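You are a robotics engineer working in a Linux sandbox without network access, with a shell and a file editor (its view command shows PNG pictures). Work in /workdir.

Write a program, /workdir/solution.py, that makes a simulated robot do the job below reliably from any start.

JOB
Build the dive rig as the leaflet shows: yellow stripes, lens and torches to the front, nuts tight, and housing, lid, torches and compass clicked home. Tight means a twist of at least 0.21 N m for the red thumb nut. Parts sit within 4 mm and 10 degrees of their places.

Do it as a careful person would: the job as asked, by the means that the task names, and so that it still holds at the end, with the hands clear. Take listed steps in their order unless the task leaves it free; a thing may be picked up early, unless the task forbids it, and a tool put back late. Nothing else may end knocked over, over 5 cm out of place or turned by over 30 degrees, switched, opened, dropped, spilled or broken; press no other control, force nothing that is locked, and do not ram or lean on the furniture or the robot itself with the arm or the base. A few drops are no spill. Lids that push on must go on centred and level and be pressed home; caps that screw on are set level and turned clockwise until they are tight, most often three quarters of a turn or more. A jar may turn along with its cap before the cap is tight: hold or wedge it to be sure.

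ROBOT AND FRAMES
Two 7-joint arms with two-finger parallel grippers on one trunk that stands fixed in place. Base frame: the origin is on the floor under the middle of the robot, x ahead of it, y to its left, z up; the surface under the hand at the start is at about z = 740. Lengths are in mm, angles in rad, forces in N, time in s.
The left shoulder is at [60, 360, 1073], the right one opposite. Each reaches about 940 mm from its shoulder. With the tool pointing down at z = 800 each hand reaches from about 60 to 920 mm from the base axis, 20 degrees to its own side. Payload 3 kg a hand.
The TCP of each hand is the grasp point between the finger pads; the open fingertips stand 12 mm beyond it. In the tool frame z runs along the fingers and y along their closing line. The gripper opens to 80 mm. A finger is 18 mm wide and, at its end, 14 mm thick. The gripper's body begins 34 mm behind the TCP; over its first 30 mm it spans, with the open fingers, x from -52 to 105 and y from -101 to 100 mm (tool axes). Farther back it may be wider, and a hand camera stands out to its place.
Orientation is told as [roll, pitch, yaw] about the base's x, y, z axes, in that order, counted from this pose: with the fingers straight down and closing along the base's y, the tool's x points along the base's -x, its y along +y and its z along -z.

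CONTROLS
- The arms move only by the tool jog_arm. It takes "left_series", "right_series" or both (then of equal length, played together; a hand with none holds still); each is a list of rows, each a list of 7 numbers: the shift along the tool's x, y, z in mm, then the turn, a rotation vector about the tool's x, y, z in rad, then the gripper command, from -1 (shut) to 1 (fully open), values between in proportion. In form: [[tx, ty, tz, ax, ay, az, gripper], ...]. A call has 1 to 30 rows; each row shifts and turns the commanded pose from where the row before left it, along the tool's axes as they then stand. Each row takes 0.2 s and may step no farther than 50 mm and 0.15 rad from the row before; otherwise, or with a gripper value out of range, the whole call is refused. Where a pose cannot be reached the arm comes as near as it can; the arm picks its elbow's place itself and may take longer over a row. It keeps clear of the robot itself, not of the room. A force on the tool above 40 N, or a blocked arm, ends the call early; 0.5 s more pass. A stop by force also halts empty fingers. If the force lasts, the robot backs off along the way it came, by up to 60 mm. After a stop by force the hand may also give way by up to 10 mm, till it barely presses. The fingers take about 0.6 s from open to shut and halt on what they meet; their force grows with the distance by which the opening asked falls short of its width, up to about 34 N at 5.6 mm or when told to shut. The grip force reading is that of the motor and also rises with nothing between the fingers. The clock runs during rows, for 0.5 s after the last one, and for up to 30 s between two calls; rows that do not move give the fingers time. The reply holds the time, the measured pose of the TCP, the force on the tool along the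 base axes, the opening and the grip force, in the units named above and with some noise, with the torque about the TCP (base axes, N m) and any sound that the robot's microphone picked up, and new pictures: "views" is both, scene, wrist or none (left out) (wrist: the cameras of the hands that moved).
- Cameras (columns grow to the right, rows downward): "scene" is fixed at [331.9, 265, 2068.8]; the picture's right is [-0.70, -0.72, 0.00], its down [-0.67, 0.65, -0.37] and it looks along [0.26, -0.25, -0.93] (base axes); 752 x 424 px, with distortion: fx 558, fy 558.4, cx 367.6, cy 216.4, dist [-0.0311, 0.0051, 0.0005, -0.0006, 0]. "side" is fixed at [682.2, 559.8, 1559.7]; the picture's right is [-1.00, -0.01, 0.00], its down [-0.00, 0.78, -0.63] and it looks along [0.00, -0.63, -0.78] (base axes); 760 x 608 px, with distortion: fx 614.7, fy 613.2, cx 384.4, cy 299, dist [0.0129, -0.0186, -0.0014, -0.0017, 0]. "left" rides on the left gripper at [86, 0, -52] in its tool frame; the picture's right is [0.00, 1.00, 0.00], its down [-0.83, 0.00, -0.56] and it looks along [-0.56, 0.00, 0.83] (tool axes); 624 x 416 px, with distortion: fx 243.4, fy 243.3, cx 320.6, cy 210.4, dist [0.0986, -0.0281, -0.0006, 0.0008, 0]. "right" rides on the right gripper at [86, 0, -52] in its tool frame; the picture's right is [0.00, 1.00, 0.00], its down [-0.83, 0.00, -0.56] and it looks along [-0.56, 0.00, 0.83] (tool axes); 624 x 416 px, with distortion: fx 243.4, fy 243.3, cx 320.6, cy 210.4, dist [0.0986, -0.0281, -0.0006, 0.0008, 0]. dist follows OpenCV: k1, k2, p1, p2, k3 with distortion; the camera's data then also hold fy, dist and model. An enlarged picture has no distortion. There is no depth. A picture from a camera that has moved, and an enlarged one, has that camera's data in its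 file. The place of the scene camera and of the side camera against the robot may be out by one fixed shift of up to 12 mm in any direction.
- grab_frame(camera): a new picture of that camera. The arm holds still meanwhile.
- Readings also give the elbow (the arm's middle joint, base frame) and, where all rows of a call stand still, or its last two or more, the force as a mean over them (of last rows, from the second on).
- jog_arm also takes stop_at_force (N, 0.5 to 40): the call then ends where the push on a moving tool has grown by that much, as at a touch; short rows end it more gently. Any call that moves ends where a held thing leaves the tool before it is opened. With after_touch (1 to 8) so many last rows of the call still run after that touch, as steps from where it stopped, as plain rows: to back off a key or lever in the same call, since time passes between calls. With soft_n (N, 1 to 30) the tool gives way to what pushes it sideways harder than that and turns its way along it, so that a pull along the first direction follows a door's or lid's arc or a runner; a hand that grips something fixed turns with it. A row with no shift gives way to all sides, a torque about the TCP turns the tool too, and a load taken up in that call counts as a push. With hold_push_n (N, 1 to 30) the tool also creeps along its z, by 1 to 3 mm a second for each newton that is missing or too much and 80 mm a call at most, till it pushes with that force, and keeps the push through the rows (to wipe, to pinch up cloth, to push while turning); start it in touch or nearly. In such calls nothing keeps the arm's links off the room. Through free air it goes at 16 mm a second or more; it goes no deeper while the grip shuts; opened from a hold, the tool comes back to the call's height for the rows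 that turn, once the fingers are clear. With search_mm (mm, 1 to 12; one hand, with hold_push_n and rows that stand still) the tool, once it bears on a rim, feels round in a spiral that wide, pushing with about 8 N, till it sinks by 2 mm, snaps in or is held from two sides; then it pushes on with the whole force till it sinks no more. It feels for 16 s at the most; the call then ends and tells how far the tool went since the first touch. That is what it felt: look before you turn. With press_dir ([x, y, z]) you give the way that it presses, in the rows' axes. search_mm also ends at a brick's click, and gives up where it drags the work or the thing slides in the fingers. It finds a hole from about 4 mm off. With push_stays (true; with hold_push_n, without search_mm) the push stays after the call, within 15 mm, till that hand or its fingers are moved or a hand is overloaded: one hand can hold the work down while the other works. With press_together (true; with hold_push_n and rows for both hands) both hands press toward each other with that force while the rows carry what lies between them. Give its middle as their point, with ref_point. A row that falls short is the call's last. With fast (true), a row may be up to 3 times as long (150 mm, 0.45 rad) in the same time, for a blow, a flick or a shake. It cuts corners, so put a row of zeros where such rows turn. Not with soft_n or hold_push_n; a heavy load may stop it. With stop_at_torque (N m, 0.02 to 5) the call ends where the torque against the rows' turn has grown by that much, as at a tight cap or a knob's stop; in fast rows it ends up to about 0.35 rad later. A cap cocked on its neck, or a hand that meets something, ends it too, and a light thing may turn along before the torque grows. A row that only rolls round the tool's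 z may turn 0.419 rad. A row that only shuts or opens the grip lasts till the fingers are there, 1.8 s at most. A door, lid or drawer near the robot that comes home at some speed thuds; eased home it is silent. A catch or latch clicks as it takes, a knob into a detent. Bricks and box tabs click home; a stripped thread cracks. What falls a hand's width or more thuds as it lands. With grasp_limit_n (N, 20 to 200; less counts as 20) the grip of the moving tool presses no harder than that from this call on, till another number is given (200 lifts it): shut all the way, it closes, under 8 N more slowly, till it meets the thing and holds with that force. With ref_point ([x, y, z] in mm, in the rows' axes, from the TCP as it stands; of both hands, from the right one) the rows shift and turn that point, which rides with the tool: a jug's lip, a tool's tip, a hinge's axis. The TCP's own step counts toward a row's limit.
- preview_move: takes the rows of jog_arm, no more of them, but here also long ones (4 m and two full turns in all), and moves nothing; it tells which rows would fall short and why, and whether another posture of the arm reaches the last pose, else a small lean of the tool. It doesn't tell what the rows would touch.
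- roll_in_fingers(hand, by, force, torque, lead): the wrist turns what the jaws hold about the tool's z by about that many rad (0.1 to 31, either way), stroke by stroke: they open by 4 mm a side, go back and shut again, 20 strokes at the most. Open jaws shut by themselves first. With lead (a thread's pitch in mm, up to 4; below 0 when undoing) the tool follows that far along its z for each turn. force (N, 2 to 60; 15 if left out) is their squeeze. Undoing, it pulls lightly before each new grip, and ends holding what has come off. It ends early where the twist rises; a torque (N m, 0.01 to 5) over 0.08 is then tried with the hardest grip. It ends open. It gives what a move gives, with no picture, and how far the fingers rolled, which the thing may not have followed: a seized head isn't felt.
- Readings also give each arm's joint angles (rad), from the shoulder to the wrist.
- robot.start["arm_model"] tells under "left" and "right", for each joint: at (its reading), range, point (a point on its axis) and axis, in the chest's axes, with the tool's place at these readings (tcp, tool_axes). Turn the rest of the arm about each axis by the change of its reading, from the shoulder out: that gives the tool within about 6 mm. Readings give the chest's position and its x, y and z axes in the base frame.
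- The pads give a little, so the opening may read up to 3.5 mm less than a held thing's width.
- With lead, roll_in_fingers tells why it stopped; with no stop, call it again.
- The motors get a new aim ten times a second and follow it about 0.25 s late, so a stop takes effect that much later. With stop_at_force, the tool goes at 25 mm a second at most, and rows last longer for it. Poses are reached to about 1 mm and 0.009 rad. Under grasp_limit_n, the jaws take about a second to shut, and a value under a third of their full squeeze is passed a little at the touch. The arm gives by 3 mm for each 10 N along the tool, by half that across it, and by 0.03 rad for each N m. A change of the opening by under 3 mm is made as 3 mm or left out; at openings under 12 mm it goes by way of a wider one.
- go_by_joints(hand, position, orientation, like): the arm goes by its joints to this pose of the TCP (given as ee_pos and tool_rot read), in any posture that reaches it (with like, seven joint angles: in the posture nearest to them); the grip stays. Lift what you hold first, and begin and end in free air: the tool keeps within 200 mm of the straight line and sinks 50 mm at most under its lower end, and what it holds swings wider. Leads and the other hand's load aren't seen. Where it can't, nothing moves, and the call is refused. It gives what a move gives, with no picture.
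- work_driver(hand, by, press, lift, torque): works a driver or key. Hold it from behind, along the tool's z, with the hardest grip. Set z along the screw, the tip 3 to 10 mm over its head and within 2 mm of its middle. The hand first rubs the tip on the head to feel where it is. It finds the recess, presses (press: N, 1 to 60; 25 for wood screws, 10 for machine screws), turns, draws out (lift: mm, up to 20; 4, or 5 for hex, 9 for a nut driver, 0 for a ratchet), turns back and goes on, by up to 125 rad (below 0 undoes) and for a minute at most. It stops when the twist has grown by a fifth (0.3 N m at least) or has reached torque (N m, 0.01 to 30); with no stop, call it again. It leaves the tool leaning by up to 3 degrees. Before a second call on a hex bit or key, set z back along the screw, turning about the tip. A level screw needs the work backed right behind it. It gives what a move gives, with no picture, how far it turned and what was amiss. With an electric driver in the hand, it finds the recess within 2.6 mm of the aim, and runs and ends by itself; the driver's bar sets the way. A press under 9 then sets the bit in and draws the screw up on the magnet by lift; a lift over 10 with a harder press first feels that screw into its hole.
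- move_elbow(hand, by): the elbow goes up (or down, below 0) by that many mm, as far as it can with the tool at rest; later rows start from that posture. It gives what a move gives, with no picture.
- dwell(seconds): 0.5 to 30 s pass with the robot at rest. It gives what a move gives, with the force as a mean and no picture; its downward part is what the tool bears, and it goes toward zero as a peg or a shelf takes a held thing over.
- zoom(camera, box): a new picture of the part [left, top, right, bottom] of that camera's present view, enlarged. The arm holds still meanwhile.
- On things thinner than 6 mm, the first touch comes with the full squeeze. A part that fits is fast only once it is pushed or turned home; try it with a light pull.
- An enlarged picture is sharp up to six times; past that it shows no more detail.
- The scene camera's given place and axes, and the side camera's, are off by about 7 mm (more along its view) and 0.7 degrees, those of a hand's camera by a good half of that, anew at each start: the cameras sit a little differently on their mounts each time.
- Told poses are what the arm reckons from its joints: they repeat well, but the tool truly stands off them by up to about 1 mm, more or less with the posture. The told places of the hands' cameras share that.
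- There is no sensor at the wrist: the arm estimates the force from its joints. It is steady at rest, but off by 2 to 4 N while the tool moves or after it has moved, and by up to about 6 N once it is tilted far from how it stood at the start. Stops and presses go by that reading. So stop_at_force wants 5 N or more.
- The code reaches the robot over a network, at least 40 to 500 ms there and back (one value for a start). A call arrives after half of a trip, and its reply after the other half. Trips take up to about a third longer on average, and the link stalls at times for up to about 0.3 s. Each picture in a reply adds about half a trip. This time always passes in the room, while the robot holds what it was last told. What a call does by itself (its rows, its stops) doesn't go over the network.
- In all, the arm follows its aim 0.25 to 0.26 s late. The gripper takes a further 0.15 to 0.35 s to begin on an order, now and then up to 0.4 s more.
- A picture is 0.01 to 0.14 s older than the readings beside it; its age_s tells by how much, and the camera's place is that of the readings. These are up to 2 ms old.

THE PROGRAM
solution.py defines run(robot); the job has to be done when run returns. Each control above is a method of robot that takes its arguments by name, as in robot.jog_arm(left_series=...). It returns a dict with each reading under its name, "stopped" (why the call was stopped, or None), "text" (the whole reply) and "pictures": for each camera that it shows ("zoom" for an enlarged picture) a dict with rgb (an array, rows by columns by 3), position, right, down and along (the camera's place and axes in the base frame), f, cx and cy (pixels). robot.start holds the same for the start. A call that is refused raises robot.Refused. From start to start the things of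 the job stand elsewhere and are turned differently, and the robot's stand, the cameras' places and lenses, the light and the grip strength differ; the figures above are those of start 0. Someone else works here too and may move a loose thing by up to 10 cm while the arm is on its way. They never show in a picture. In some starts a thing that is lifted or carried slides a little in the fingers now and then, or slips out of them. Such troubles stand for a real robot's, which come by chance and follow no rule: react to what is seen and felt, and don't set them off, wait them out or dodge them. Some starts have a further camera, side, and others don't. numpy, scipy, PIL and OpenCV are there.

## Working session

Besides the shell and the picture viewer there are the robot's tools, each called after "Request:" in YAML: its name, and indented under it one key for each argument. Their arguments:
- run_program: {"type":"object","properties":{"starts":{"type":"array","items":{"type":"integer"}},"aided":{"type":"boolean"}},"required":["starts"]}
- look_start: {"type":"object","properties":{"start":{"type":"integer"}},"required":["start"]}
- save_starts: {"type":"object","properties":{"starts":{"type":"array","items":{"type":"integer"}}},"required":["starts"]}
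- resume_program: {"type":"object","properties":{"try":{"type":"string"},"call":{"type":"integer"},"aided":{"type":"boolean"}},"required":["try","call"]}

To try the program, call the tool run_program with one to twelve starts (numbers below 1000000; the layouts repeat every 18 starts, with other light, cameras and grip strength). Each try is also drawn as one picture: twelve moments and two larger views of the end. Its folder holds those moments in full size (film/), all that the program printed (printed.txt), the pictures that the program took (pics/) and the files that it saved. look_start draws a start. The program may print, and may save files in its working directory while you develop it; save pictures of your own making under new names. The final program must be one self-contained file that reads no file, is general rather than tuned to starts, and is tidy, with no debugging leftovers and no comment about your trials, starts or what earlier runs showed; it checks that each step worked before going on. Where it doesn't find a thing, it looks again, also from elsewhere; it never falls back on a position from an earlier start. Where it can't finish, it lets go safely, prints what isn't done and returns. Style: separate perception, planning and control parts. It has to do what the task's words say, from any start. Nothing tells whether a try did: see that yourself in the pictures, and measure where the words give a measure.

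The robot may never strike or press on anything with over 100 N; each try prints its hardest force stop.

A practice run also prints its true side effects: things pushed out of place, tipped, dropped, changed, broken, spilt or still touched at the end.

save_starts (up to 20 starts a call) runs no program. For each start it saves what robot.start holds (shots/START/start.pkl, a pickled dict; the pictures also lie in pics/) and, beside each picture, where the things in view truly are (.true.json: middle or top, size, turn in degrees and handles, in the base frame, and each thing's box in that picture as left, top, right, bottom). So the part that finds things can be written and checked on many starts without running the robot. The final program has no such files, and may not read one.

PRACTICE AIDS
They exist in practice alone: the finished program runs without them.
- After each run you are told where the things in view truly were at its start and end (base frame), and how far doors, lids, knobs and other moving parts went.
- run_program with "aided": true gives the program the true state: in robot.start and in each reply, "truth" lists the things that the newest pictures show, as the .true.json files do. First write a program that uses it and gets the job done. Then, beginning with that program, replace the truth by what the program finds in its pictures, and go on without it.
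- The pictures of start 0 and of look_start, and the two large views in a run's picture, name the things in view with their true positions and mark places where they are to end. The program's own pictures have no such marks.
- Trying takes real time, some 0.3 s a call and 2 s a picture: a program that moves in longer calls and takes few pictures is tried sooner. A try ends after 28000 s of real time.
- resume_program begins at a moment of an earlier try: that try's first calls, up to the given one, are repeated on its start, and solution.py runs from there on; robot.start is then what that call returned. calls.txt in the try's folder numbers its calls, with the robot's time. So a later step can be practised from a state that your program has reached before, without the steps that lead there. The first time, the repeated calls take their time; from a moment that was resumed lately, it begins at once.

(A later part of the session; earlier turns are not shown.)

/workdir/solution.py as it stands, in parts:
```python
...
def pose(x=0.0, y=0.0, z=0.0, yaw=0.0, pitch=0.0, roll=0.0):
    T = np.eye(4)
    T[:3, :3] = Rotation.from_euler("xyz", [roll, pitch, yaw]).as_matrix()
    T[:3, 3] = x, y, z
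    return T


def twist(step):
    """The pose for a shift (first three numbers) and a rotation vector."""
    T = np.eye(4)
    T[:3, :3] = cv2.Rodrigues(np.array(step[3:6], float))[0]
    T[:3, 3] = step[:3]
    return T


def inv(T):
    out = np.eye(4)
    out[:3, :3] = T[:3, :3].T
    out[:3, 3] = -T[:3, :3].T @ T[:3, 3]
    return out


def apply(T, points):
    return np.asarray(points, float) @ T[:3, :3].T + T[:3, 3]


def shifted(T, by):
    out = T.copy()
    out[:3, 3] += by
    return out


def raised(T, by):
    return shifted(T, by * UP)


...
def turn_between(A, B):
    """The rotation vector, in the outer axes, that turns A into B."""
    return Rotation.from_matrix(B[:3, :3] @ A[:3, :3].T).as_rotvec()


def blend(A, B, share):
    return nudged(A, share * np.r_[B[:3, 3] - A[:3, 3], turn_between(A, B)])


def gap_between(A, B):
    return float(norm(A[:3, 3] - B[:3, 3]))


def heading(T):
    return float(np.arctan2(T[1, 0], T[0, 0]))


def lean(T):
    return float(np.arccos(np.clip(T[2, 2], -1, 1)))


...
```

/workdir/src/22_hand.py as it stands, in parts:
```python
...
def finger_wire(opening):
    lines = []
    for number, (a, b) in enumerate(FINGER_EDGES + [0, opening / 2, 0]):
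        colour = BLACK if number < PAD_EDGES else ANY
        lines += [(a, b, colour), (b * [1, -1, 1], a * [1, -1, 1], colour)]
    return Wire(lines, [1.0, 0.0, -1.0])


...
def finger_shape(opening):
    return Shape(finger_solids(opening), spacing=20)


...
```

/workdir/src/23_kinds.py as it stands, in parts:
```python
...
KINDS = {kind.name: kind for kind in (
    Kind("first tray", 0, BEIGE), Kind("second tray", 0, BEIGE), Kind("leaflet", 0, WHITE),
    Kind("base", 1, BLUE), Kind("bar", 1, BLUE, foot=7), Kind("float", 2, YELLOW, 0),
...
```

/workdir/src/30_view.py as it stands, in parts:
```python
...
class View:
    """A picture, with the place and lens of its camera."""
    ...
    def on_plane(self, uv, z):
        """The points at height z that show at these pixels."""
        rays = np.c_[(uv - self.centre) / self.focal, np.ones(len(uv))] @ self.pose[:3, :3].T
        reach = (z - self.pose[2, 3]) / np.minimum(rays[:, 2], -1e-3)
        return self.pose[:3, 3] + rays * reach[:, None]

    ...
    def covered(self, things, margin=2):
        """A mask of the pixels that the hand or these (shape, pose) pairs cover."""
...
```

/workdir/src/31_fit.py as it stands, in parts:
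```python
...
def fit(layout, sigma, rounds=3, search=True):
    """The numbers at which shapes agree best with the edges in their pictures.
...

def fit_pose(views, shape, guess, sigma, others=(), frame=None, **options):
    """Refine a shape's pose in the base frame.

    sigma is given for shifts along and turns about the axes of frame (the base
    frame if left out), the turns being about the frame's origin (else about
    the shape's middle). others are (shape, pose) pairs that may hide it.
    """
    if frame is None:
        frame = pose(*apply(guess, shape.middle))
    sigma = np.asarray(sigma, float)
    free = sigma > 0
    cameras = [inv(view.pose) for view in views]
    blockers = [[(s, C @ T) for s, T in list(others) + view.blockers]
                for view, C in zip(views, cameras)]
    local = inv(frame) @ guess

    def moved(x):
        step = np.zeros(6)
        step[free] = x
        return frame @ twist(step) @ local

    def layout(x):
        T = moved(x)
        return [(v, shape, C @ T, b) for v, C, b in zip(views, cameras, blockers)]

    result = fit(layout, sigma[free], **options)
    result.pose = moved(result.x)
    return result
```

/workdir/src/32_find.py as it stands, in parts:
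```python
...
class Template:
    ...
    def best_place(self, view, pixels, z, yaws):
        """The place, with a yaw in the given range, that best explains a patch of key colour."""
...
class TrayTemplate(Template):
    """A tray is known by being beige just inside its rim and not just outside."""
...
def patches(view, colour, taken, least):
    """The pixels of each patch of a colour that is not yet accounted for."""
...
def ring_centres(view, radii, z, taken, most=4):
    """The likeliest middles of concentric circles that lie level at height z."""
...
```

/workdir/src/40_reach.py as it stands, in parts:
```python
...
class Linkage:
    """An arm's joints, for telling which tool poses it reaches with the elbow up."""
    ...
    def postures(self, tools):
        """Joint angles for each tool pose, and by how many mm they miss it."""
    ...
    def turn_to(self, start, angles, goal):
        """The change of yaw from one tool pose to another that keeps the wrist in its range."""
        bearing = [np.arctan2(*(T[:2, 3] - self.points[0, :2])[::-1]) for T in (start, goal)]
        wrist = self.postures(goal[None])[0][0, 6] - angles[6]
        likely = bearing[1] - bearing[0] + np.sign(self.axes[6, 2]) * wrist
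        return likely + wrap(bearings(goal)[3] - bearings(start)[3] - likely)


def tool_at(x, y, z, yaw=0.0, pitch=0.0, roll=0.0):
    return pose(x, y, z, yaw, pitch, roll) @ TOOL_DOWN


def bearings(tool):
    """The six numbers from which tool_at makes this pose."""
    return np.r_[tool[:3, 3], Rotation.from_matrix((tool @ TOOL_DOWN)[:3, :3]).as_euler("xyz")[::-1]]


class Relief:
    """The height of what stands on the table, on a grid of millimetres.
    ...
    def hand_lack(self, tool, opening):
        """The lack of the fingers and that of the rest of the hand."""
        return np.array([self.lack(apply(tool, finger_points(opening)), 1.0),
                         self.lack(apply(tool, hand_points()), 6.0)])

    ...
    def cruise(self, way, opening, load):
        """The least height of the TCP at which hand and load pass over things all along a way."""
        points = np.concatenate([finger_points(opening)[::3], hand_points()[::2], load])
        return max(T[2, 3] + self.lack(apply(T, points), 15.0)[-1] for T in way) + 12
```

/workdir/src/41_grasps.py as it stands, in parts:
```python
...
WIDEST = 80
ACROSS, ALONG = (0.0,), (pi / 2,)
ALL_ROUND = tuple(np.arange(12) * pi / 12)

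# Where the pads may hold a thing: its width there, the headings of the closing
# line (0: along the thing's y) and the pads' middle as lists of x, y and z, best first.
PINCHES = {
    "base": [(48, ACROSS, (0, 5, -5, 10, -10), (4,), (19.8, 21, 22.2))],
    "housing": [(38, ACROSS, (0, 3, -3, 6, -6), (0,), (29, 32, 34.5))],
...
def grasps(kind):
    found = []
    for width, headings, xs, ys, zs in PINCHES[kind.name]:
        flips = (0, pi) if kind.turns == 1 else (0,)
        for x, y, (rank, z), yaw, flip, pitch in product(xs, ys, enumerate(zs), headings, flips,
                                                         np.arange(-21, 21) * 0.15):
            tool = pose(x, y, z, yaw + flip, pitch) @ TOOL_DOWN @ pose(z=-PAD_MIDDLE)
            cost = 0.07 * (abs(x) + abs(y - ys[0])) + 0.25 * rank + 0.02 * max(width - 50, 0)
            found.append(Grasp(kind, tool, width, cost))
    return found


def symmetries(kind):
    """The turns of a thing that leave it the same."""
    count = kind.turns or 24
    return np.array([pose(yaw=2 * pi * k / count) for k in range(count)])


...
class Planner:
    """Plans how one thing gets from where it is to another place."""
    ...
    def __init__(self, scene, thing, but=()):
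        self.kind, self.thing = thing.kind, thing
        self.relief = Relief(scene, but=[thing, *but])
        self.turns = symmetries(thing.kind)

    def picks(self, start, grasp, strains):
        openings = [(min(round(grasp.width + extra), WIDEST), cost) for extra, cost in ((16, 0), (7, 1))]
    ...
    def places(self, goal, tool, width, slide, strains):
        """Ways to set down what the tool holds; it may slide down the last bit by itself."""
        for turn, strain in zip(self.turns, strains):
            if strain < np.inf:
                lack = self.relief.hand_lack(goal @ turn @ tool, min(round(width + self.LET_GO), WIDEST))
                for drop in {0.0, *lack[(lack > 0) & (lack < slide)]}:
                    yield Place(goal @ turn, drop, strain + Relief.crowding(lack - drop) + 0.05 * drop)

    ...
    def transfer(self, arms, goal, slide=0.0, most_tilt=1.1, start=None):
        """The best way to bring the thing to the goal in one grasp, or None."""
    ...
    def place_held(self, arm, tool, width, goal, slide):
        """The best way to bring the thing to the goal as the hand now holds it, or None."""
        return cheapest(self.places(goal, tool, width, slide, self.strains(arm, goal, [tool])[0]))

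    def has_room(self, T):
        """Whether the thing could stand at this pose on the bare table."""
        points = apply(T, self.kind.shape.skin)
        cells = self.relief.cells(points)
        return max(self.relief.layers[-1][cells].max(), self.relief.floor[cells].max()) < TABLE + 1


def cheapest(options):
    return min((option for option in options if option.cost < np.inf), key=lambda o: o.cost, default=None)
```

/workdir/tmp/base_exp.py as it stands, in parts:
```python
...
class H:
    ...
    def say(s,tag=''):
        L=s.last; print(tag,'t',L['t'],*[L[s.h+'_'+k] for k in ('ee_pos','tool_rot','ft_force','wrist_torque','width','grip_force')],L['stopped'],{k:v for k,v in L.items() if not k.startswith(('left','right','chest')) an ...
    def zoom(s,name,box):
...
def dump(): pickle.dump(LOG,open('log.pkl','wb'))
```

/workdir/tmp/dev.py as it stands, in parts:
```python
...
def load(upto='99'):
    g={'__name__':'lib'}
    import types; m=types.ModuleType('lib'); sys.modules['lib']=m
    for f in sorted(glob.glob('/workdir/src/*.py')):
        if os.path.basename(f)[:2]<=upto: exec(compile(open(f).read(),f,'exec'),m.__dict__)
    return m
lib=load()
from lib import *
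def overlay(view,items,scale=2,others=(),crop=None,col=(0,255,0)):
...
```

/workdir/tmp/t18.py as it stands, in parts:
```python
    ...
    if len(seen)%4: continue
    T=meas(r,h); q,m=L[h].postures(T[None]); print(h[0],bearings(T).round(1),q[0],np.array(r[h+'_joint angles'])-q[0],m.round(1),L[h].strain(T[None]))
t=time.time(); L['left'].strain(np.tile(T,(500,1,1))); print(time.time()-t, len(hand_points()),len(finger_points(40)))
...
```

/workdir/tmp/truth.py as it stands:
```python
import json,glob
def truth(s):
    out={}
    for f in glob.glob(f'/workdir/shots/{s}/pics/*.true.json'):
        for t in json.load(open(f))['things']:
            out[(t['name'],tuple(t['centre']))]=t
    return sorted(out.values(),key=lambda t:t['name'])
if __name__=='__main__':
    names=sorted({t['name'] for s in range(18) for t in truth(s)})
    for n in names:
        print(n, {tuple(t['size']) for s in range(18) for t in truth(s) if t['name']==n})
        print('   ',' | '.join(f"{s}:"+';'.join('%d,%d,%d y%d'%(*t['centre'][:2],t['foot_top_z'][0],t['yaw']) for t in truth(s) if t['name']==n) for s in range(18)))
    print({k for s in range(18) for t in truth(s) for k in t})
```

```bash
cd /workdir; python - <<'E'
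s=open('src/41_grasps.py').read()
s=s.replace('''ALL_ROUND = tuple(np.arange(12) * pi / 12)
''','''ALL_ROUND = tuple(np.arange(12) * pi / 12)
PITCHES = np.r_[np.arange(-21, 21) * 0.15, 0.225, -0.225, 0.375]
''')
s=s.replace('''        for x, y, (rank, z), yaw, flip, pitch in product(xs, ys, enumerate(zs), headings, flips,
                                                         np.arange(-21, 21) * 0.15):''','''        for x, y, (rank, z), yaw, flip, pitch in product(xs, ys, enumerate(zs), headings, flips, PITCHES):''')
s=s.replace('''(48, ACROSS, (0, 5, -5, 10, -10), (4,), (19.8, 21, 22.2))''','''(48, ACROSS, (0, 8, -8, 10, -10), (4,), (21.3, 22.2))''')
s=s.replace('''        return max(self.relief.layers[-1][cells].max(), self.relief.floor[cells].max()) < TABLE + 1
''','''        return max(self.relief.layers[-1][cells].max(), self.relief.floor[cells].max()) < TABLE + 1

    def resting_places(self):
        """Free places on the table at which the thing could be set down, one list for each side."""
        for side in (1, -1):
            spots = [pose(x, side * y, TABLE) for y in (250, 300, 350, 400) for x in self.bench + np.array([0, 40, -35])]
            for yaw in (-pi / 2, 0, pi / 2, pi)[:4 // (self.kind.turns or 4)]:
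                rest = next((T @ pose(yaw=yaw) for T in spots if self.has_room(T @ pose(yaw=yaw))), None)
                if rest is not None:
                    yield rest

    def by_way_of_table(self, arms, goal, slide, most_tilt):
        """The first of two transfers that bring the thing to the goal with a new grasp between."""
        routes = []
        for rest in self.resting_places():
            first = self.transfer(arms, rest)
            onward = first and self.transfer(arms, goal, slide, most_tilt, start=rest)
            if onward:
                routes.append((first.cost + onward.cost, first))
        return min(routes, key=lambda route: route[0], default=(0, None))[1]
''')
s=s.replace('''        self.turns = symmetries(thing.kind)
''','''        self.turns = symmetries(thing.kind)
        self.bench = scene.bench[0, 3]
''')
open('src/41_grasps.py','w').write(s)

s=open('src/31_fit.py').read()
a=s.index('def fit_pose(')
s=s[:a]+'''def fit_pose(views, bodies, sigma, others=(), frame=None, **options):
    """Refine the pose of the first of some (shape, pose) bodies that move as one.

    sigma is given for shifts along and turns about the axes of frame (if left
    out, the first body's axes at its middle). others are bodies that may hide them.
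    """
    shape, guess = bodies[0]
    frame = guess @ pose(*shape.middle) if frame is None else frame
    sigma = np.asarray(sigma, float)
    free = sigma > 0
    cameras = [inv(view.pose) for view in views]
    blockers = [[(s, C @ T) for s, T in list(others) + view.blockers] for view, C in zip(views, cameras)]

    def motion(x):
        step = np.zeros(6)
        step[free] = x
        return frame @ twist(step) @ inv(frame)

    def layout(x):
        entries = []
        for view, C, fixed in zip(views, cameras, blockers):
            moved = [(s, C @ motion(x) @ T) for s, T in bodies]
            entries += [(view, *body, fixed + moved[:k] + moved[k + 1:]) for k, body in enumerate(moved)]
        return entries

    result = fit(layout, sigma[free], **options)
    result.pose = motion(result.x) @ guess
    return result


def camera_mount(shots):
    """A hand camera's pose on its tool, from (view, opening) shots of the fingers."""
    wires = [(view, finger_wire(opening)) for view, opening in shots]
    result = fit(lambda x: [(view, wire, inv(CAMERA_MOUNT @ twist(x)), []) for view, wire in wires],
                 [3, 3, 6, 0.008, 0.008, 0.008])
    TRACE("mount", result.x.round(3), result.edges)
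    return CAMERA_MOUNT @ twist(result.x) if result.edges > 0.5 else None
'''
open('src/31_fit.py','w').write(s)
E
cat > src/33_scene.py <<'E'


# ----------------------------------------------------------------------------
# Perception: the scene
# ----------------------------------------------------------------------------

SURE = 0.5


@dataclass(eq=False)
class Thing:
    kind: Kind
    pose: np.ndarray
    mounted: bool = False

    @property
    def body(self):
        return self.kind.shape, self.pose

    @property
    def middle(self):
        return apply(self.pose, self.kind.shape.middle)


class Scene:
    """What is known of the things on the table."""

    def __init__(self):
        self.fixtures = []
        self.things = []

    def named(self, name, mounted=False):
        return [t for t in self.things if t.kind.name == name and t.mounted == mounted]

    def missing(self, kind):
        return kind.count - sum(t.kind is kind for t in self.things)

    def bodies(self, but=()):
        return [t.body for t in self.things if t not in but]

    @property
    def bench(self):
        """The place, in front of the trays, at which the rig is built facing the robot."""
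        return pose(self.fixtures[0].pose[0, 3] - 250, 0, TABLE, -pi / 2)

    def in_tray(self, point):
        for fixture in self.fixtures[:2]:
            if (np.abs(apply(inv(fixture.pose), point)[:2]) < fixture.kind.shape.high[:2]).all():
                return True
        return False

    def on_table(self, point):
        """Whether a point is on the table in front of the leaflet."""
        sheet = self.fixtures[2]
        x, y, _ = apply(inv(sheet.pose), point)
        return y < (-8 if abs(x) < sheet.kind.shape.high[0] else 120) and point[0] > 250

    def find_fixtures(self, views):
        """Find the two trays, which face the robot, and the leaflet behind them."""
        trays = []
        for kind, side in ((KINDS["first tray"], 1), (KINDS["second tray"], -1)):
            template = TrayTemplate(kind.shape)
            found = [(*template.best_place(view, pixels, TABLE, (-pi / 2 - 0.1, -pi / 2 + 0.1)), view)
                     for view in views for pixels in patches(view, BEIGE, view.covered([]), 3000)
                     if side * view.on_plane(pixels, TABLE)[:, 1].mean() > 0]
            (x, y, yaw), score, view = max(found, key=lambda f: f[1], default=((0, 0, 0), 0, None))
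            if score < 0.35:
                return False
            result = fit_pose([view], [(kind.shape, pose(x, y, TABLE, yaw))], [1, 1, 0, 0, 0, 0.006])
            TRACE(kind.name, score, result)
            trays.append(Thing(kind, result.pose))
        x, y, _ = (trays[0].pose[:3, 3] + trays[1].pose[:3, 3]) / 2
        sheet = Thing(KINDS["leaflet"], pose(x + 180, y - 54, TABLE, -pi / 2))
        result = fit_pose(views, [sheet.body], [5, 3, 0, 0, 0, 0.01])
        TRACE("leaflet", result)
        if result.edges > 0.5:
            sheet.pose = result.pose
        self.fixtures = trays + [sheet]
        return True

    def guesses(self, view, kind, taken):
        """Poses at which a thing of this kind may stand, going by one picture."""
        if kind.key == STEEL:
            for x, y, _ in ring_centres(view, (22.5, 5.7), TABLE + 13.5, taken):
                yield pose(x, y, TABLE)
            return
        template = (OutlineTemplate if kind.name == "camera" else Template)(kind.shape, pose(), kind.key)
        z = TABLE + TRAY_FLOOR + kind.foot
        for pixels in patches(view, kind.key, taken, 12):
            spots = view.on_plane(pixels, z + template.anchors[:, 2].mean())
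            size = norm(spots - spots.mean(axis=0), axis=1).max()
            wanted = norm(template.anchors - template.anchors.mean(axis=0), axis=1).max()
            if not 0.3 * wanted < size < 2 * wanted + 45 or not self.on_table(spots.mean(axis=0)):
                continue
            yaws = (0, 2 * pi / kind.turns if kind.turns else 0)
            (x, y, yaw), score = template.best_place(view, pixels, z, yaws)
            if score > 0.5:
                yield pose(x, y, z, yaw)
                if kind.key == BLUE:
                    yield pose(x, y, z, yaw + pi)

    def refit(self, views, kind, guess, but=(), loose=1.0):
        """The pose of a thing that rests about as guessed."""
        yaw = loose * 2.5 / kind.shape.radius if kind.turns else 0
        if kind.name == "bar":
            sigma = [2.5 * loose, 2.5 * loose, 4, 0.12, 0.03, yaw]
        else:
            sigma = [2 * loose, 2 * loose, 0.8, 0, 0, yaw]
        return fit_pose(views, [(kind.shape, guess)], sigma, self.bodies(but))

    def settled(self, view, kind, guess):
        """A guess, set down on what carries it and fitted to the picture."""
        floor = TABLE + (TRAY_FLOOR if self.in_tray(guess[:3, 3]) else 0) + kind.foot
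        ray = apply(guess, kind.shape.middle) - view.pose[:3, 3]
        return self.refit([view], kind, shifted(guess, ray * (floor - guess[2, 3]) / ray[2]))

    def overlaps(self, kind, T):
        """Whether a thing at this pose would be where another one is known to be."""
        middle = apply(T, kind.shape.middle)
        return any(norm(apply(t.pose, t.kind.shape.surface) - middle, axis=1).min() < 10
                   or norm(t.middle - middle) < 18 for t in self.things)

    def find(self, views):
        """Add the things that the pictures show and that are not yet known."""
        for kind in KINDS.values():
            if not self.missing(kind):
                continue
            fits = [self.settled(view, kind, guess) for view in views
                    for guess in self.guesses(view, kind, view.covered(self.bodies()))]
            for result in sorted(fits, key=lambda f: -f.score * f.in_picture):
                good = (result.score > SURE and result.in_picture > 0.5 and result.count > 20
                        and self.on_table(result.pose[:3, 3]) and not self.overlaps(kind, result.pose))
                if good and self.missing(kind):
                    TRACE("found", kind.name, result)
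                    self.things.append(Thing(kind, result.pose))

    def confirm(self, views, thing):
        """Bring a loose thing's pose up to date, or forget it if it is no longer there."""
        result = self.refit(views, thing.kind, thing.pose, but=[thing])
        if result.score < SURE:
            again = self.refit(views, thing.kind, thing.pose, but=[thing], loose=3.0)
            result = max(result, again, key=lambda f: f.score)
        TRACE("confirm", thing.kind.name, result)
        if result.score >= SURE and result.count > 20:
            thing.pose = result.pose
            return True
        if result.count > 60 and result.in_picture > 0.6:
            self.things.remove(thing)
        return False

    def confirm_round(self, views, thing):
        """Confirm a thing and the loose things next to it; take in those that have come there."""
        seen = self.confirm(views, thing)
        for other in list(self.things):
            if other is not thing and not other.mounted and norm(other.middle - thing.middle) < 140:
                self.confirm(views, other)
        self.find(views[:1])
        return seen

    def follow_rig(self, views, loose=1.0):
        """Bring the pose of the rig, with all that is on it, up to date."""
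        plates = self.named("base", True) + self.named("bar", True)
        result = fit_pose(views, [t.body for t in plates], loose * np.array([2, 2, 1.2, 0, 0, 0.015]),
                          self.bodies(but=plates))
        TRACE("rig", result)
        if result.score < SURE:
            return False
        motion = result.pose @ inv(plates[0].pose)
        for thing in self.things:
            if thing.mounted:
                thing.pose = motion @ thing.pose
        return True

    def follow_carrier(self, views, thing):
        """Take up the play that a part has in its seat on the rig."""
        result = fit_pose(views, [thing.body], [0.6, 0.6, 0.3, 0, 0, 0.6 / thing.kind.shape.radius],
                          self.bodies(but=[thing]))
        TRACE("carrier", thing.kind.name, result)
        if result.edges > SURE:
            thing.pose = result.pose

    def follow_held(self, views, thing, tool):
        """Bring the pose of a thing in the fingers up to date; the pads keep it centred and square."""
        roll = 0.04 if thing.kind.name == "compass" else 0.008
        for loose in (1, 4):
            sigma = [1.5 * loose, 0.3, 1.5 * loose, 0.008 * loose, 0.04 * loose, roll]
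            result = fit_pose(views, [thing.body], sigma, self.bodies(but=[thing]), frame=tool)
            TRACE("held", thing.kind.name, result)
            if result.score > SURE:
                thing.pose = result.pose
                return True
        return False
E
cat > src/50_arm.py <<'E'


# ----------------------------------------------------------------------------
# Control: one arm
# ----------------------------------------------------------------------------

class Trouble(Exception):
    """Something did not go as planned."""


class Link:
    """The robot and its newest readings."""

    def __init__(self, robot):
        self.robot, self.reading = robot, robot.start
        self.clicks = 0

    def call(self, control, **arguments):
        try:
            reply = getattr(self.robot, control)(**arguments)
        except self.robot.Refused as refusal:
            raise Trouble(f"{control} was refused: {refusal}") from None
        if "left_ee_pos" in reply:
            self.reading = reply
        self.clicks += "click" in reply["text"]
        return reply


def eased(length, stride, ramp_rows=3):
    """Shares of a way, row by row, that start and end gently with no row over the stride."""
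    for count in range(1, 1000):
        steps = np.minimum(np.minimum(np.arange(count) + 1, count - np.arange(count)), ramp_rows)
        if steps.sum() * stride / ramp_rows >= length:
            return np.cumsum(steps) / steps.sum()


class Arm:
    """An arm with its gripper and its camera."""
    SHUT = 0.0
    FINGER_BOX = [135, 235, 505, 415]

    def __init__(self, link, side):
        self.link, self.side = link, side
        start = link.reading
        chest = pose(*start["chest position"])
        chest[:3, :3] = np.transpose(start["chest axes"])
        self.linkage = Linkage(start["arm_model"][side], chest)
        self.asked = float(WIDEST)
        self.mount, self.grey = CAMERA_MOUNT, None
        self.load = None
        self.in_hand = None

    def read(self, name):
        return np.array(self.link.reading[f"{self.side}_{name}"])

    @property
    def tool(self):
        return tool_at(*self.read("ee_pos"), *self.read("tool_rot")[::-1])

    @property
    def width(self):
        return float(self.read("width"))

    @property
    def push(self):
        """The upward force on the tool."""
        return float(self.read("ft_force")[2])

    def follow(self, way, rest=1, **options):
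        """Lead the tool through these poses, a row each. Tells why it stopped, if it did."""
        steps = [inv(A) @ B for A, B in zip([self.tool] + way, way)] + [np.eye(4)] * rest
        rows = [[*D[:3, 3].tolist(), *Rotation.from_matrix(D[:3, :3]).as_rotvec().tolist(),
                 self.asked / 40 - 1] for D in steps]
        stopped = None
        while rows and not stopped:
            count = 30 if len(rows) <= 30 or len(rows) > 33 else 26
            stopped = self.link.call("jog_arm", **{f"{self.side}_series": rows[:count]}, **options)["stopped"]
            rows = rows[count:]
        self.carry_along()
        return stopped

    def carry_along(self):
        if self.load:
            self.load.pose = self.tool @ self.in_hand

    def line(self, goal, start=None, stride=40.0):
        start = self.tool if start is None else start
        length = max(gap_between(start, goal), stride * norm(turn_between(start, goal)) / 0.1)
        return [blend(start, goal, share) for share in eased(length, stride)]

    def sweep(self, start, goal):
        """A straight way, as a function of its share, on which the wrist turns within its range."""
        a, b = bearings(start), bearings(goal)
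        b[3] = a[3] + self.linkage.turn_to(start, self.read("joint angles"), goal)
        length = max(norm(b[:3] - a[:3]), np.abs(b[3:] - a[3:]).sum() * 45 / 0.14)
        return (lambda share: tool_at(*(a + share * (b - a)))), length

    def go(self, way):
        """Move through free air."""
        stopped = self.follow(way)
        if stopped or gap_between(self.tool, way[-1]) > 6 or norm(turn_between(self.tool, way[-1])) > 0.05:
            raise Trouble(f"the {self.side} arm did not get through ({stopped})")

    def feel(self, goal, force=9.0, slow=0.0):
        """Move straight till a touch, slowly over the last bit. Tells whether it touched."""
        start, length = self.tool, gap_between(self.tool, goal)
        brisk = max(1 - slow / max(length, 0.1), 0.0)
        count = int(max(brisk * length / 8, norm(turn_between(start, goal)) / 0.03)) + 1
        shares = np.r_[np.linspace(0, brisk, count + 1)[1:] if brisk else [],
                       np.linspace(brisk, 1, int(min(slow, length) / 1.2) + 2)[1:] if slow else []]
        return bool(self.follow([blend(start, goal, share) for share in shares], stop_at_force=force))

    def set_fingers(self, opening):
        self.asked = float(np.clip(opening, self.SHUT, WIDEST))
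        self.follow([], rest=2)

    def view(self, picture):
        view = View(picture, self.tool @ self.mount, self.grey)
        view.blockers = [(finger_shape(round(self.width)), self.tool)]
        return view

    def wide_view(self):
        return self.view(self.link.call("grab_frame", camera=self.side)["pictures"][self.side])

    def zoomed_view(self, box):
        return self.view(self.link.call("zoom", camera=self.side, box=box)["pictures"]["zoom"])

    def view_of(self, points):
        """An enlarged view that takes in these points."""
        local = apply(inv(self.tool @ self.mount), points)
        uv = np.clip(local[:, :2] / np.maximum(local[:, 2:], 20) * 243 + [312, 208], 0, [624, 416])
        size = np.clip((np.ptp(uv, axis=0) / [3, 2]).max() * 1.1 + 15, 60, 208) * np.array([3, 2])
        corner = np.clip((uv.min(axis=0) + uv.max(axis=0) - size) / 2, 0, [624, 416] - size)
        return self.zoomed_view(np.r_[corner, corner + size].astype(int).tolist())

    def calibrate(self):
        """Learn how the camera sits and how it shows the table. Tells whether that worked."""
        shots = []
        for opening in (60, 20):
            self.set_fingers(opening)
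            picture = self.link.call("zoom", camera=self.side, box=self.FINGER_BOX)["pictures"]["zoom"]
            shots.append((View(picture), (opening + self.width) / 2))
        self.set_fingers(WIDEST)
        self.grey = np.median(self.wide_view().rgb[20:110, 200:420], axis=(0, 1))
        mount = camera_mount(shots)
        self.mount = self.mount if mount is None else mount
        return mount is not None
E
cat > src/60_job.py <<'E'


# ----------------------------------------------------------------------------
# Control: the job
# ----------------------------------------------------------------------------

class Builder:
    """Builds the rig step by step, with one arm at a time."""
    SURVEY_BOX = [125, 60, 515, 320]
    HOVER = 70.0

    def __init__(self, robot):
        self.link = Link(robot)
        self.arms = [Arm(self.link, side) for side in ("left", "right")]
        self.scene = Scene()
        self.done = {}

    # Moving about

    def travel(self, arm, goal):
        """Rise, cross over all that is in the way, and stop above the goal or at it."""
        for other in self.arms:
            if other is not arm and other.linkage.side * other.tool[1, 3] < 380:
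                self.park(other)
        self.cross(arm, goal)

    def cross(self, arm, goal):
        start, height = arm.tool, TABLE + 200
        if self.scene.fixtures:
            course, length = arm.sweep(start, goal)
            load = apply(arm.in_hand, arm.load.kind.shape.shell[::3]) if arm.load else np.zeros((0, 3))
            height = Relief(self.scene, but=[arm.load]).cruise(
                [course(share) for share in np.linspace(0, 1, int(length / 12) + 2)], round(arm.width), load)
        top, end = (raised(T, max(height - T[2, 3], 0)) for T in (start, goal))
        course, length = arm.sweep(top, end)
        way = arm.line(top) if gap_between(start, top) > 2 else []
        arm.go(way + [course(share) for share in eased(length, 45)])

    def park(self, arm):
        home = tool_at(340, arm.linkage.side * 400, TABLE + 320)
        self.cross(arm, home)
        easy = arm.linkage.postures(home[None])[0][0]
        if np.abs(arm.read("joint angles") - easy).max() > 0.8:
            self.link.call("go_by_joints", hand=arm.side, position=home[:3, 3].tolist(),
                           orientation=[0, 0, 0], like=easy.tolist())

    # Looking

    def survey(self):
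        """Calibrate the cameras and find the trays and the things."""
        wide, close = [], []
        for arm in self.arms:
            for y in (330, 110):
                self.travel(arm, tool_at(610, arm.linkage.side * y, TABLE + 340, pitch=0.22))
                if arm.mount is CAMERA_MOUNT:
                    arm.calibrate()
                wide.append(arm.wide_view())
                close.append(arm.zoomed_view(self.SURVEY_BOX))
        if not self.scene.find_fixtures(wide):
            raise Trouble("the trays were not found")
        self.scene.find(close)
        self.scene.find(wide)

    def search(self, kind):
        """Look from place after place till a loose thing of this kind is known."""
        x = self.scene.bench[0, 3]
        for ahead, y, yaw in product((200, 20), (110, -110, 330, -330), (0,)):
            if self.scene.named(kind.name):
                return
            arm = self.arms[y < 0]
            self.travel(arm, tool_at(x + ahead, y, TABLE + 270, yaw, 0.25))
            self.scene.find([arm.wide_view()])
        if not self.scene.named(kind.name):
            raise Trouble(f"no {kind.name} was found")

    # Taking and setting down

    def take(self, thing, plan):
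        """Pick a thing up. Tells whether it was still where the plan has it."""
        arm, before = plan.arm, thing.pose
        self.travel(arm, raised(thing.pose @ plan.pick.tool, self.HOVER))
        if not self.scene.confirm_round([arm.wide_view()], thing):
            if thing in self.scene.things:
                self.scene.things.remove(thing)
            return False
        grip = thing.pose @ plan.pick.tool
        lack = Relief(self.scene, but=[thing]).hand_lack(grip, plan.pick.opening)
        TRACE("take", thing.kind.name, arm.side, bearings(grip).round(2), plan.pick.opening, lack.round(1).tolist())
        if gap_between(before, thing.pose) > 8 or lack[:, 0].max() > 1.5:
            return False
        arm.set_fingers(plan.pick.opening)
        if not arm.feel(raised(grip, 22)):
            if not self.scene.confirm([arm.wide_view()], thing) or gap_between(grip, thing.pose @ plan.pick.tool) > 5:
                arm.go(arm.line(raised(arm.tool, self.HOVER)))
                return False
            grip = thing.pose @ plan.pick.tool
            arm.feel(grip, slow=4)
        if gap_between(arm.tool, grip) > 2.5:
            arm.go(arm.line(raised(arm.tool, self.HOVER)))
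            raise Trouble(f"the hand met something on its way to the {thing.kind.name}")
        arm.set_fingers(arm.SHUT)
        TRACE("gripped", arm.width, (arm.tool[:3, 3] - grip[:3, 3]).round(1))
        if not -4.5 < arm.width - plan.grasp.width < 1.5 or arm.width < 1:
            self.let_go(arm, plan.pick.opening)
            raise Trouble(f"the fingers missed the {thing.kind.name}")
        held = inv(plan.pick.tool)
        held[[0, 2], 3] = (inv(arm.tool) @ thing.pose)[[0, 2], 3]
        arm.load, arm.in_hand = thing, held
        arm.follow(arm.line(raised(arm.tool, 20), stride=10), rest=0)
        return True

    def let_go(self, arm, opening, rise=HOVER):
        arm.set_fingers(opening)
        arm.load = None
        arm.go(arm.line(raised(arm.tool, rise), stride=25))

    def check_hold(self, arm, views):
        """See how the thing sits in the fingers."""
        thing = arm.load
        if arm.width < 1 or not self.scene.follow_held(views, thing, arm.tool):
            raise Trouble(f"the {thing.kind.name} is not in the fingers as it was")
        arm.in_hand = inv(arm.tool) @ thing.pose

    def set_down(self, plan):
        """Stand the held thing on the table."""
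        arm, thing, goal = plan.arm, plan.arm.load, plan.place.goal
        self.travel(arm, raised(goal @ inv(arm.in_hand), 25))
        self.check_hold(arm, [arm.wide_view()])
        arm.feel(raised(goal @ inv(arm.in_hand), 10))
        arm.feel(raised(goal @ inv(arm.in_hand), -3), slow=8)
        TRACE("set down", (thing.pose[:3, 3] - goal[:3, 3]).round(1), arm.push)
        self.let_go(arm, arm.width + Planner.LET_GO)
        thing.pose = goal
        self.scene.confirm([arm.wide_view()], thing)

    def fetch(self, kind, goal, slide=0.0, most_tilt=1.1):
        """Take up a thing of this kind in a grasp that can bring it to the goal."""
        for _ in range(8):
            self.search(kind)
            planners = [Planner(self.scene, thing) for thing in self.scene.named(kind.name)]
            plans = [(p.transfer(self.arms, goal, slide, most_tilt), p.thing) for p in planners]
            direct = any(plan for plan, _ in plans)
            if not direct:
                plans = [(p.by_way_of_table(self.arms, goal, slide, most_tilt), p.thing) for p in planners]
            plans = [(plan, thing) for plan, thing in plans if plan]
            if not plans:
                raise Trouble(f"there is no way to take the {kind.name}")
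            plan, thing = min(plans, key=lambda pair: pair[0].cost)
            TRACE("plan", kind.name, direct, round(plan.cost, 1), plan.place.drop)
            if self.take(thing, plan):
                if direct:
                    return plan
                self.set_down(plan)
        raise Trouble(f"the {kind.name} could not be taken")

    # Mounting

    def sight(self, arm, step, carrier):
        """See both the held part and the rig in the same pictures."""
        seat = carrier.pose @ step.seat
        shape = arm.load.kind.shape
        views = [arm.wide_view(),
                 arm.view_of(np.r_[apply(arm.load.pose, shape.edge), apply(raised(seat, step.entry), shape.edge)])]
        self.check_hold(arm, views)
        if not self.scene.follow_rig(views) and not self.scene.follow_rig(views, 4):
            raise Trouble("the rig is not where it was")
        if carrier.kind.name != "base":
            self.scene.follow_carrier(views, carrier)

    def insert(self, plan, step, carrier):
        """Line the held part up with its seat and lower it in. Tells how far above the seat it ended."""
        arm, thing = plan.arm, plan.arm.load
        turn = inv(carrier.pose @ step.seat) @ plan.place.goal

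        def above(height):
            return raised(carrier.pose @ step.seat @ turn, height) @ inv(arm.in_hand)

        self.travel(arm, above(step.entry + 15))
        for height in (14, 3, 3):
            self.sight(arm, step, carrier)
            miss = (above(0)[:2, 3] - arm.tool[:2, 3])
            TRACE("miss", miss.round(2), turn_between(arm.tool, above(0)).round(3))
            if arm.tool[2, 3] < above(step.entry + 5)[2, 3]:
                if norm(miss) < 0.4:
                    break
                arm.feel(above(step.entry + 9))
            arm.feel(above(step.entry + height))
        free = arm.push
        place = Planner(self.scene, thing).place_held(arm, inv(arm.in_hand), arm.width, carrier.pose @ step.seat @ turn, step.slide)
        drop = plan.place.drop
        TRACE("drop", drop, place and place.drop)
        arm.feel(above(step.entry - 4), slow=7)
        touched = arm.feel(above(drop if drop > 1.5 else -2), slow=6)
        height = arm.tool[2, 3] - above(0)[2, 3]
        TRACE("inserted", touched, round(height, 1), arm.read("ft_force"), free)
        if step.clicks:
            arm.feel(raised(arm.tool, -14), force=float(np.clip(30 - (arm.push - free), 5, 30)), slow=14)
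            TRACE("pressed", round(arm.tool[2, 3] - above(0)[2, 3], 1), arm.read("ft_force"), self.link.clicks)
            arm.follow(arm.line(raised(arm.tool, max(arm.push - free, 0) * 0.3)))
        if step.screws:
            SCREW(self, arm, above)
        self.let_go(arm, arm.width + Planner.LET_GO, rise=45)
        thing.pose, thing.mounted = carrier.pose @ step.seat @ turn, True
        views = [arm.wide_view(), arm.view_of(apply(thing.pose, thing.kind.shape.edge))]
        self.scene.follow_rig(views)
        result = fit_pose(views, [thing.body], [1, 1, 3, 0.03, 0.03, 0.04], self.scene.bodies(but=[thing]))
        TRACE("seated", thing.kind.name, result)

    def place_base(self):
        plan = self.fetch(KINDS["base"], self.scene.bench)
        base = plan.arm.load
        self.set_down(plan)
        base.mounted = True

    def mount(self, step):
        carrier = self.scene.named(step.carrier, mounted=True)[0]
        plan = self.fetch(KINDS[step.part], carrier.pose @ step.seat, step.slide, 0.05 if step.screws else 1.1)
        self.insert(plan, step, carrier)

    def build(self):
        if not self.scene.fixtures:
            self.survey()
        CHECKPOINT(self, "base")
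        if not self.scene.named("base", mounted=True):
            self.place_base()
        for number, step in enumerate(STEPS):
            if number not in self.done:
                CHECKPOINT(self, f"{number}_{step.part}")
                self.mount(step)
                self.done[number] = True
        for arm in self.arms:
            self.park(arm)


def run(robot):
    Builder(robot).build()
E
cat > tmp/hooks.py <<'E'


# ---- development hooks ----
import pickle, time, traceback, os
np.set_printoptions(precision=3, suppress=True, linewidth=200)
_LOG = []; _OUT = []; _T0 = time.process_time()
def _fmt(a):
    if isinstance(a, Fit):
        p = '' if a.pose is None else ' @%.1f,%.1f,%.1f y%.1f l%.2f' % (*a.pose[:3, 3], np.degrees(heading(a.pose)), lean(a.pose))
        return 'e%.2f c%.2f n%d in%.1f x=%s%s' % (a.edges, a.colours, a.count, a.in_picture, ','.join('%.3g' % round(v, 3 if abs(v) < .095 else 2) for v in a.x), p)
    return '%.2f' % a if isinstance(a, float) else str(a)
def TRACE(*a):
    _OUT.append('[%d] ' % len(_LOG) + ' '.join(map(_fmt, a)))
_KNOWN = ('t:', 'left_', 'right_', 'chest ', 'left joints', 'right joints')
class _Rec:
    def __init__(s, robot): s._r = robot; s.start = robot.start; s.Refused = robot.Refused
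    def __getattr__(s, name):
        def call(**k):
            r = getattr(s._r, name)(**k)
            _LOG.append((name, k, {a: b for a, b in r.items() if a != 'truth'}))
            if name not in ('zoom', 'grab_frame'):
                extra = [l for l in r['text'].split('\n') if l.strip() and not l.startswith(_KNOWN)]
                if extra or r['stopped']: TRACE('   !', name, r.get('t'), r['stopped'], '|', ' / '.join(extra)[:330])
            return r
        return call
_BUILDER = []
def _state(b):
    return dict(fix=[(t.kind.name, t.pose) for t in b.scene.fixtures], things=[(t.kind.name, t.pose, t.mounted) for t in b.scene.things],
                arms=[(a.mount, a.grey, a.asked) for a in b.arms], done={k: (b.scene.things.index(v) if v in b.scene.things else True) for k, v in b.done.items()}, start=_START[0], calls=len(_LOG))
def _restore(b, st):
    b.scene.fixtures = [Thing(KINDS[n], T) for n, T in st['fix']]; b.scene.things = [Thing(KINDS[n], T, m) for n, T, m in st['things']]
    for a, (m, g, k) in zip(b.arms, st['arms']): a.mount, a.grey, a.asked = m, g, k
    b.done = {k: (v if v is True else b.scene.things[v]) for k, v in st['done'].items()}
_STATES = {}; _START = []
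def CHECKPOINT(b, name):
    _STATES[name] = _state(b); TRACE('=====', name, 't=%s' % b.link.reading['t'], 'cpu %.0f' % (time.process_time() - _T0))
    if name == STOP: raise SystemExit
def run(robot):
    robot = _Rec(robot); st = pickle.loads(RESUME) if RESUME else None
    if st: robot.start = {**st['start'], **robot.start}
    _START.append({k: v for k, v in robot.start.items() if k not in ('pictures', 'truth')})
    try:
        b = Builder(robot)
        if st: _restore(b, st)
        b.build()
    except SystemExit: pass
    except BaseException: _OUT.append(traceback.format_exc()[-900:]); print(_OUT[-1][-300:])
    finally:
        open('trace.txt', 'w').write('\n'.join(_OUT) + '\n'); pickle.dump(_STATES, open('states.pkl', 'wb'))
        for n, k, r in _LOG:
            for p in r['pictures'].values(): p['rgb'] = cv2.imencode('.jpg', np.asarray(p['rgb']), [1, 97])[1]
        pickle.dump((_START[0], _LOG), open('log.pkl', 'wb')); print('calls', len(_LOG), 't', b.link.reading['t'], 'cpu %.0f' % (time.process_time() - _T0))
def SCREW(b, arm, above):
    for k in range(3):
        r = b.link.call('roll_in_fingers', hand=arm.side, by=12.0, force=25, torque=0.3, lead=1.25)
        TRACE('screw', round(arm.tool[2, 3] - above(0)[2, 3], 1), arm.read('ft_force'), arm.read('wrist_torque'))
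        if r['stopped']: break
E
cat > tmp/build.py <<'E'
"""python tmp/build.py [stop=NAME] [resume=RUN:NAME] | final"""
import glob,sys,pickle,re
src=''.join(open(f).read() for f in sorted(glob.glob('/workdir/src/*.py')))
o=dict(a.split('=') for a in sys.argv[1:] if '=' in a)
if 'final' in sys.argv:
    src=re.sub(r'(?m)^ *(TRACE|CHECKPOINT)\(.*\n','',src)
else:
    st=None
    if 'resume' in o:
        d,n=o['resume'].split(':'); s=pickle.load(open(f'/workdir/runs/{d}/states.pkl','rb'))[n]; st=pickle.dumps(s); print('resume at call',s['calls'])
    src+=open('/workdir/tmp/hooks.py').read()+f'STOP={o.get("stop")!r}\nRESUME={st!r}\n'
compile(src,'solution.py','exec'); open('/workdir/solution.py','w').write(src)
E
sed -i 's/^from lib import \*/lib.TRACE=lib.CHECKPOINT=lambda *a:None\nfrom lib import */' tmp/dev.py
python tmp/build.py stop=4_weight; cd tmp; python t19.py 0 2 | cut -c1-200
```

```text
0 24s base r c5.3(3.4,0.2,0.5) p0.23 | hous l c5.1(0.0,1.0,2.5) p0.38 | came l c3.3(0.6,0.1,1.7) p0.38 d14 | lid l c3.9(0.0,0.4,2.1) p0.38 | filt l c2.2(0.0,0.1,1.3) p0.23 d17 | weig l c4.1(0.0,0.1,4.
2 11s base l c5.5(3.4,0.4,0.4) p0.23 | hous NONE | came l c3.3(0.6,0.1,1.7) p0.38 d14 | lid l c4.9(0.0,1.4,2.1) p0.38 | filt l c2.2(0.0,0.1,1.3) p0.23 d17 | weig l c5.1(0.0,0.1,3.9) p-0.23 d78 | weig 
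```

Request:
run_program:
  starts: [0]

```text
start 0: the program ran to its end; ended at 111 s after 56 calls; force stops 1, the hardest at 40 N; side effects: lr housing is still touched; picture: runs/012_start0/film.png
truly, at the start (base frame, mm): blue rig base middle [729.0, -49.0, 805.0], turned 3.0 degrees; steel trim weight middle [824.0, 75.0, 746.0], turned 3.0 degrees; black hand grip middle [826.0, 260.0, 786.0], turned -134.0 degrees; steel trim weight middle [737.0, 151.0, 750.0], turned -2.0 degrees; black hand grip middle [811.0, 202.0, 786.0], turned -42.0 degrees; white rig camera middle [685.0, 285.0, 766.0], turned -90.0 degrees; orange slide filter middle [635.0, 173.0, 766.0], turned -90.0 degrees; blue top bar middle [723.0, -407.0, 771.0], turned 0.0 degrees; yellow float middle [603.0, -195.0, 762.0], turned 79.0 degrees; yellow float middle [754.0, -348.0, 766.0], turned -121.0 degrees; open-top rig housing middle [748.0, 285.0, 763.0], turned -90.0 degrees; teal housing lid middle [634.0, 274.0, 752.0], turned 89.0 degrees; red thumb nut middle [673.0, -257.0, 752.0], turned -90.0 degrees; red thumb nut middle [673.0, -325.0, 752.0], turned -90.0 degrees; black dive torch middle [819.0, -263.0, 779.0], turned -90.0 degrees; black dive torch middle [819.0, -331.0, 779.0], turned -90.0 degrees
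truly, at the end (base frame, mm): blue rig base middle [474.0, 1.0, 805.0], turned -90.0 degrees; steel trim weight middle [824.0, 75.0, 746.0], turned 3.0 degrees; black hand grip middle [826.0, 260.0, 786.0], turned -134.0 degrees; steel trim weight middle [737.0, 151.0, 750.0], turned -2.0 degrees; black hand grip middle [811.0, 202.0, 786.0], turned -42.0 degrees; white rig camera middle [685.0, 285.0, 766.0], turned -90.0 degrees; orange slide filter middle [635.0, 173.0, 766.0], turned -90.0 degrees; blue top bar middle [723.0, -407.0, 771.0], turned 0.0 degrees; yellow float middle [603.0, -195.0, 762.0], turned 79.0 degrees; yellow float middle [754.0, -348.0, 766.0], turned -121.0 degrees; open-top rig housing middle [474.0, 2.0, 793.0], turned -90.0 degrees; teal housing lid middle [634.0, 274.0, 752.0], turned 89.0 degrees; red thumb nut middle [673.0, -257.0, 752.0], turned -90.0 degrees; red thumb nut middle [673.0, -325.0, 752.0], turned -90.0 degrees; black dive torch middle [819.0, -263.0, 779.0], turned -90.0 degrees; black dive torch middle [819.0, -331.0, 779.0], turned -90.0 degrees
^^^^^^
  File "solution.py", line 1725, in sight
    self.check_hold(arm, views)
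    ~~~~~~~~~~~~~~~^^^^^^^^^^^^
  File "solution.py", line 1682, in check_hold
    raise Trouble(f"the {thing.kind.name} is not in the fingers as it was")
<run_path>.Trouble: the housing is not in the fingers as it was

calls 56 t 110.7 cpu 27
```

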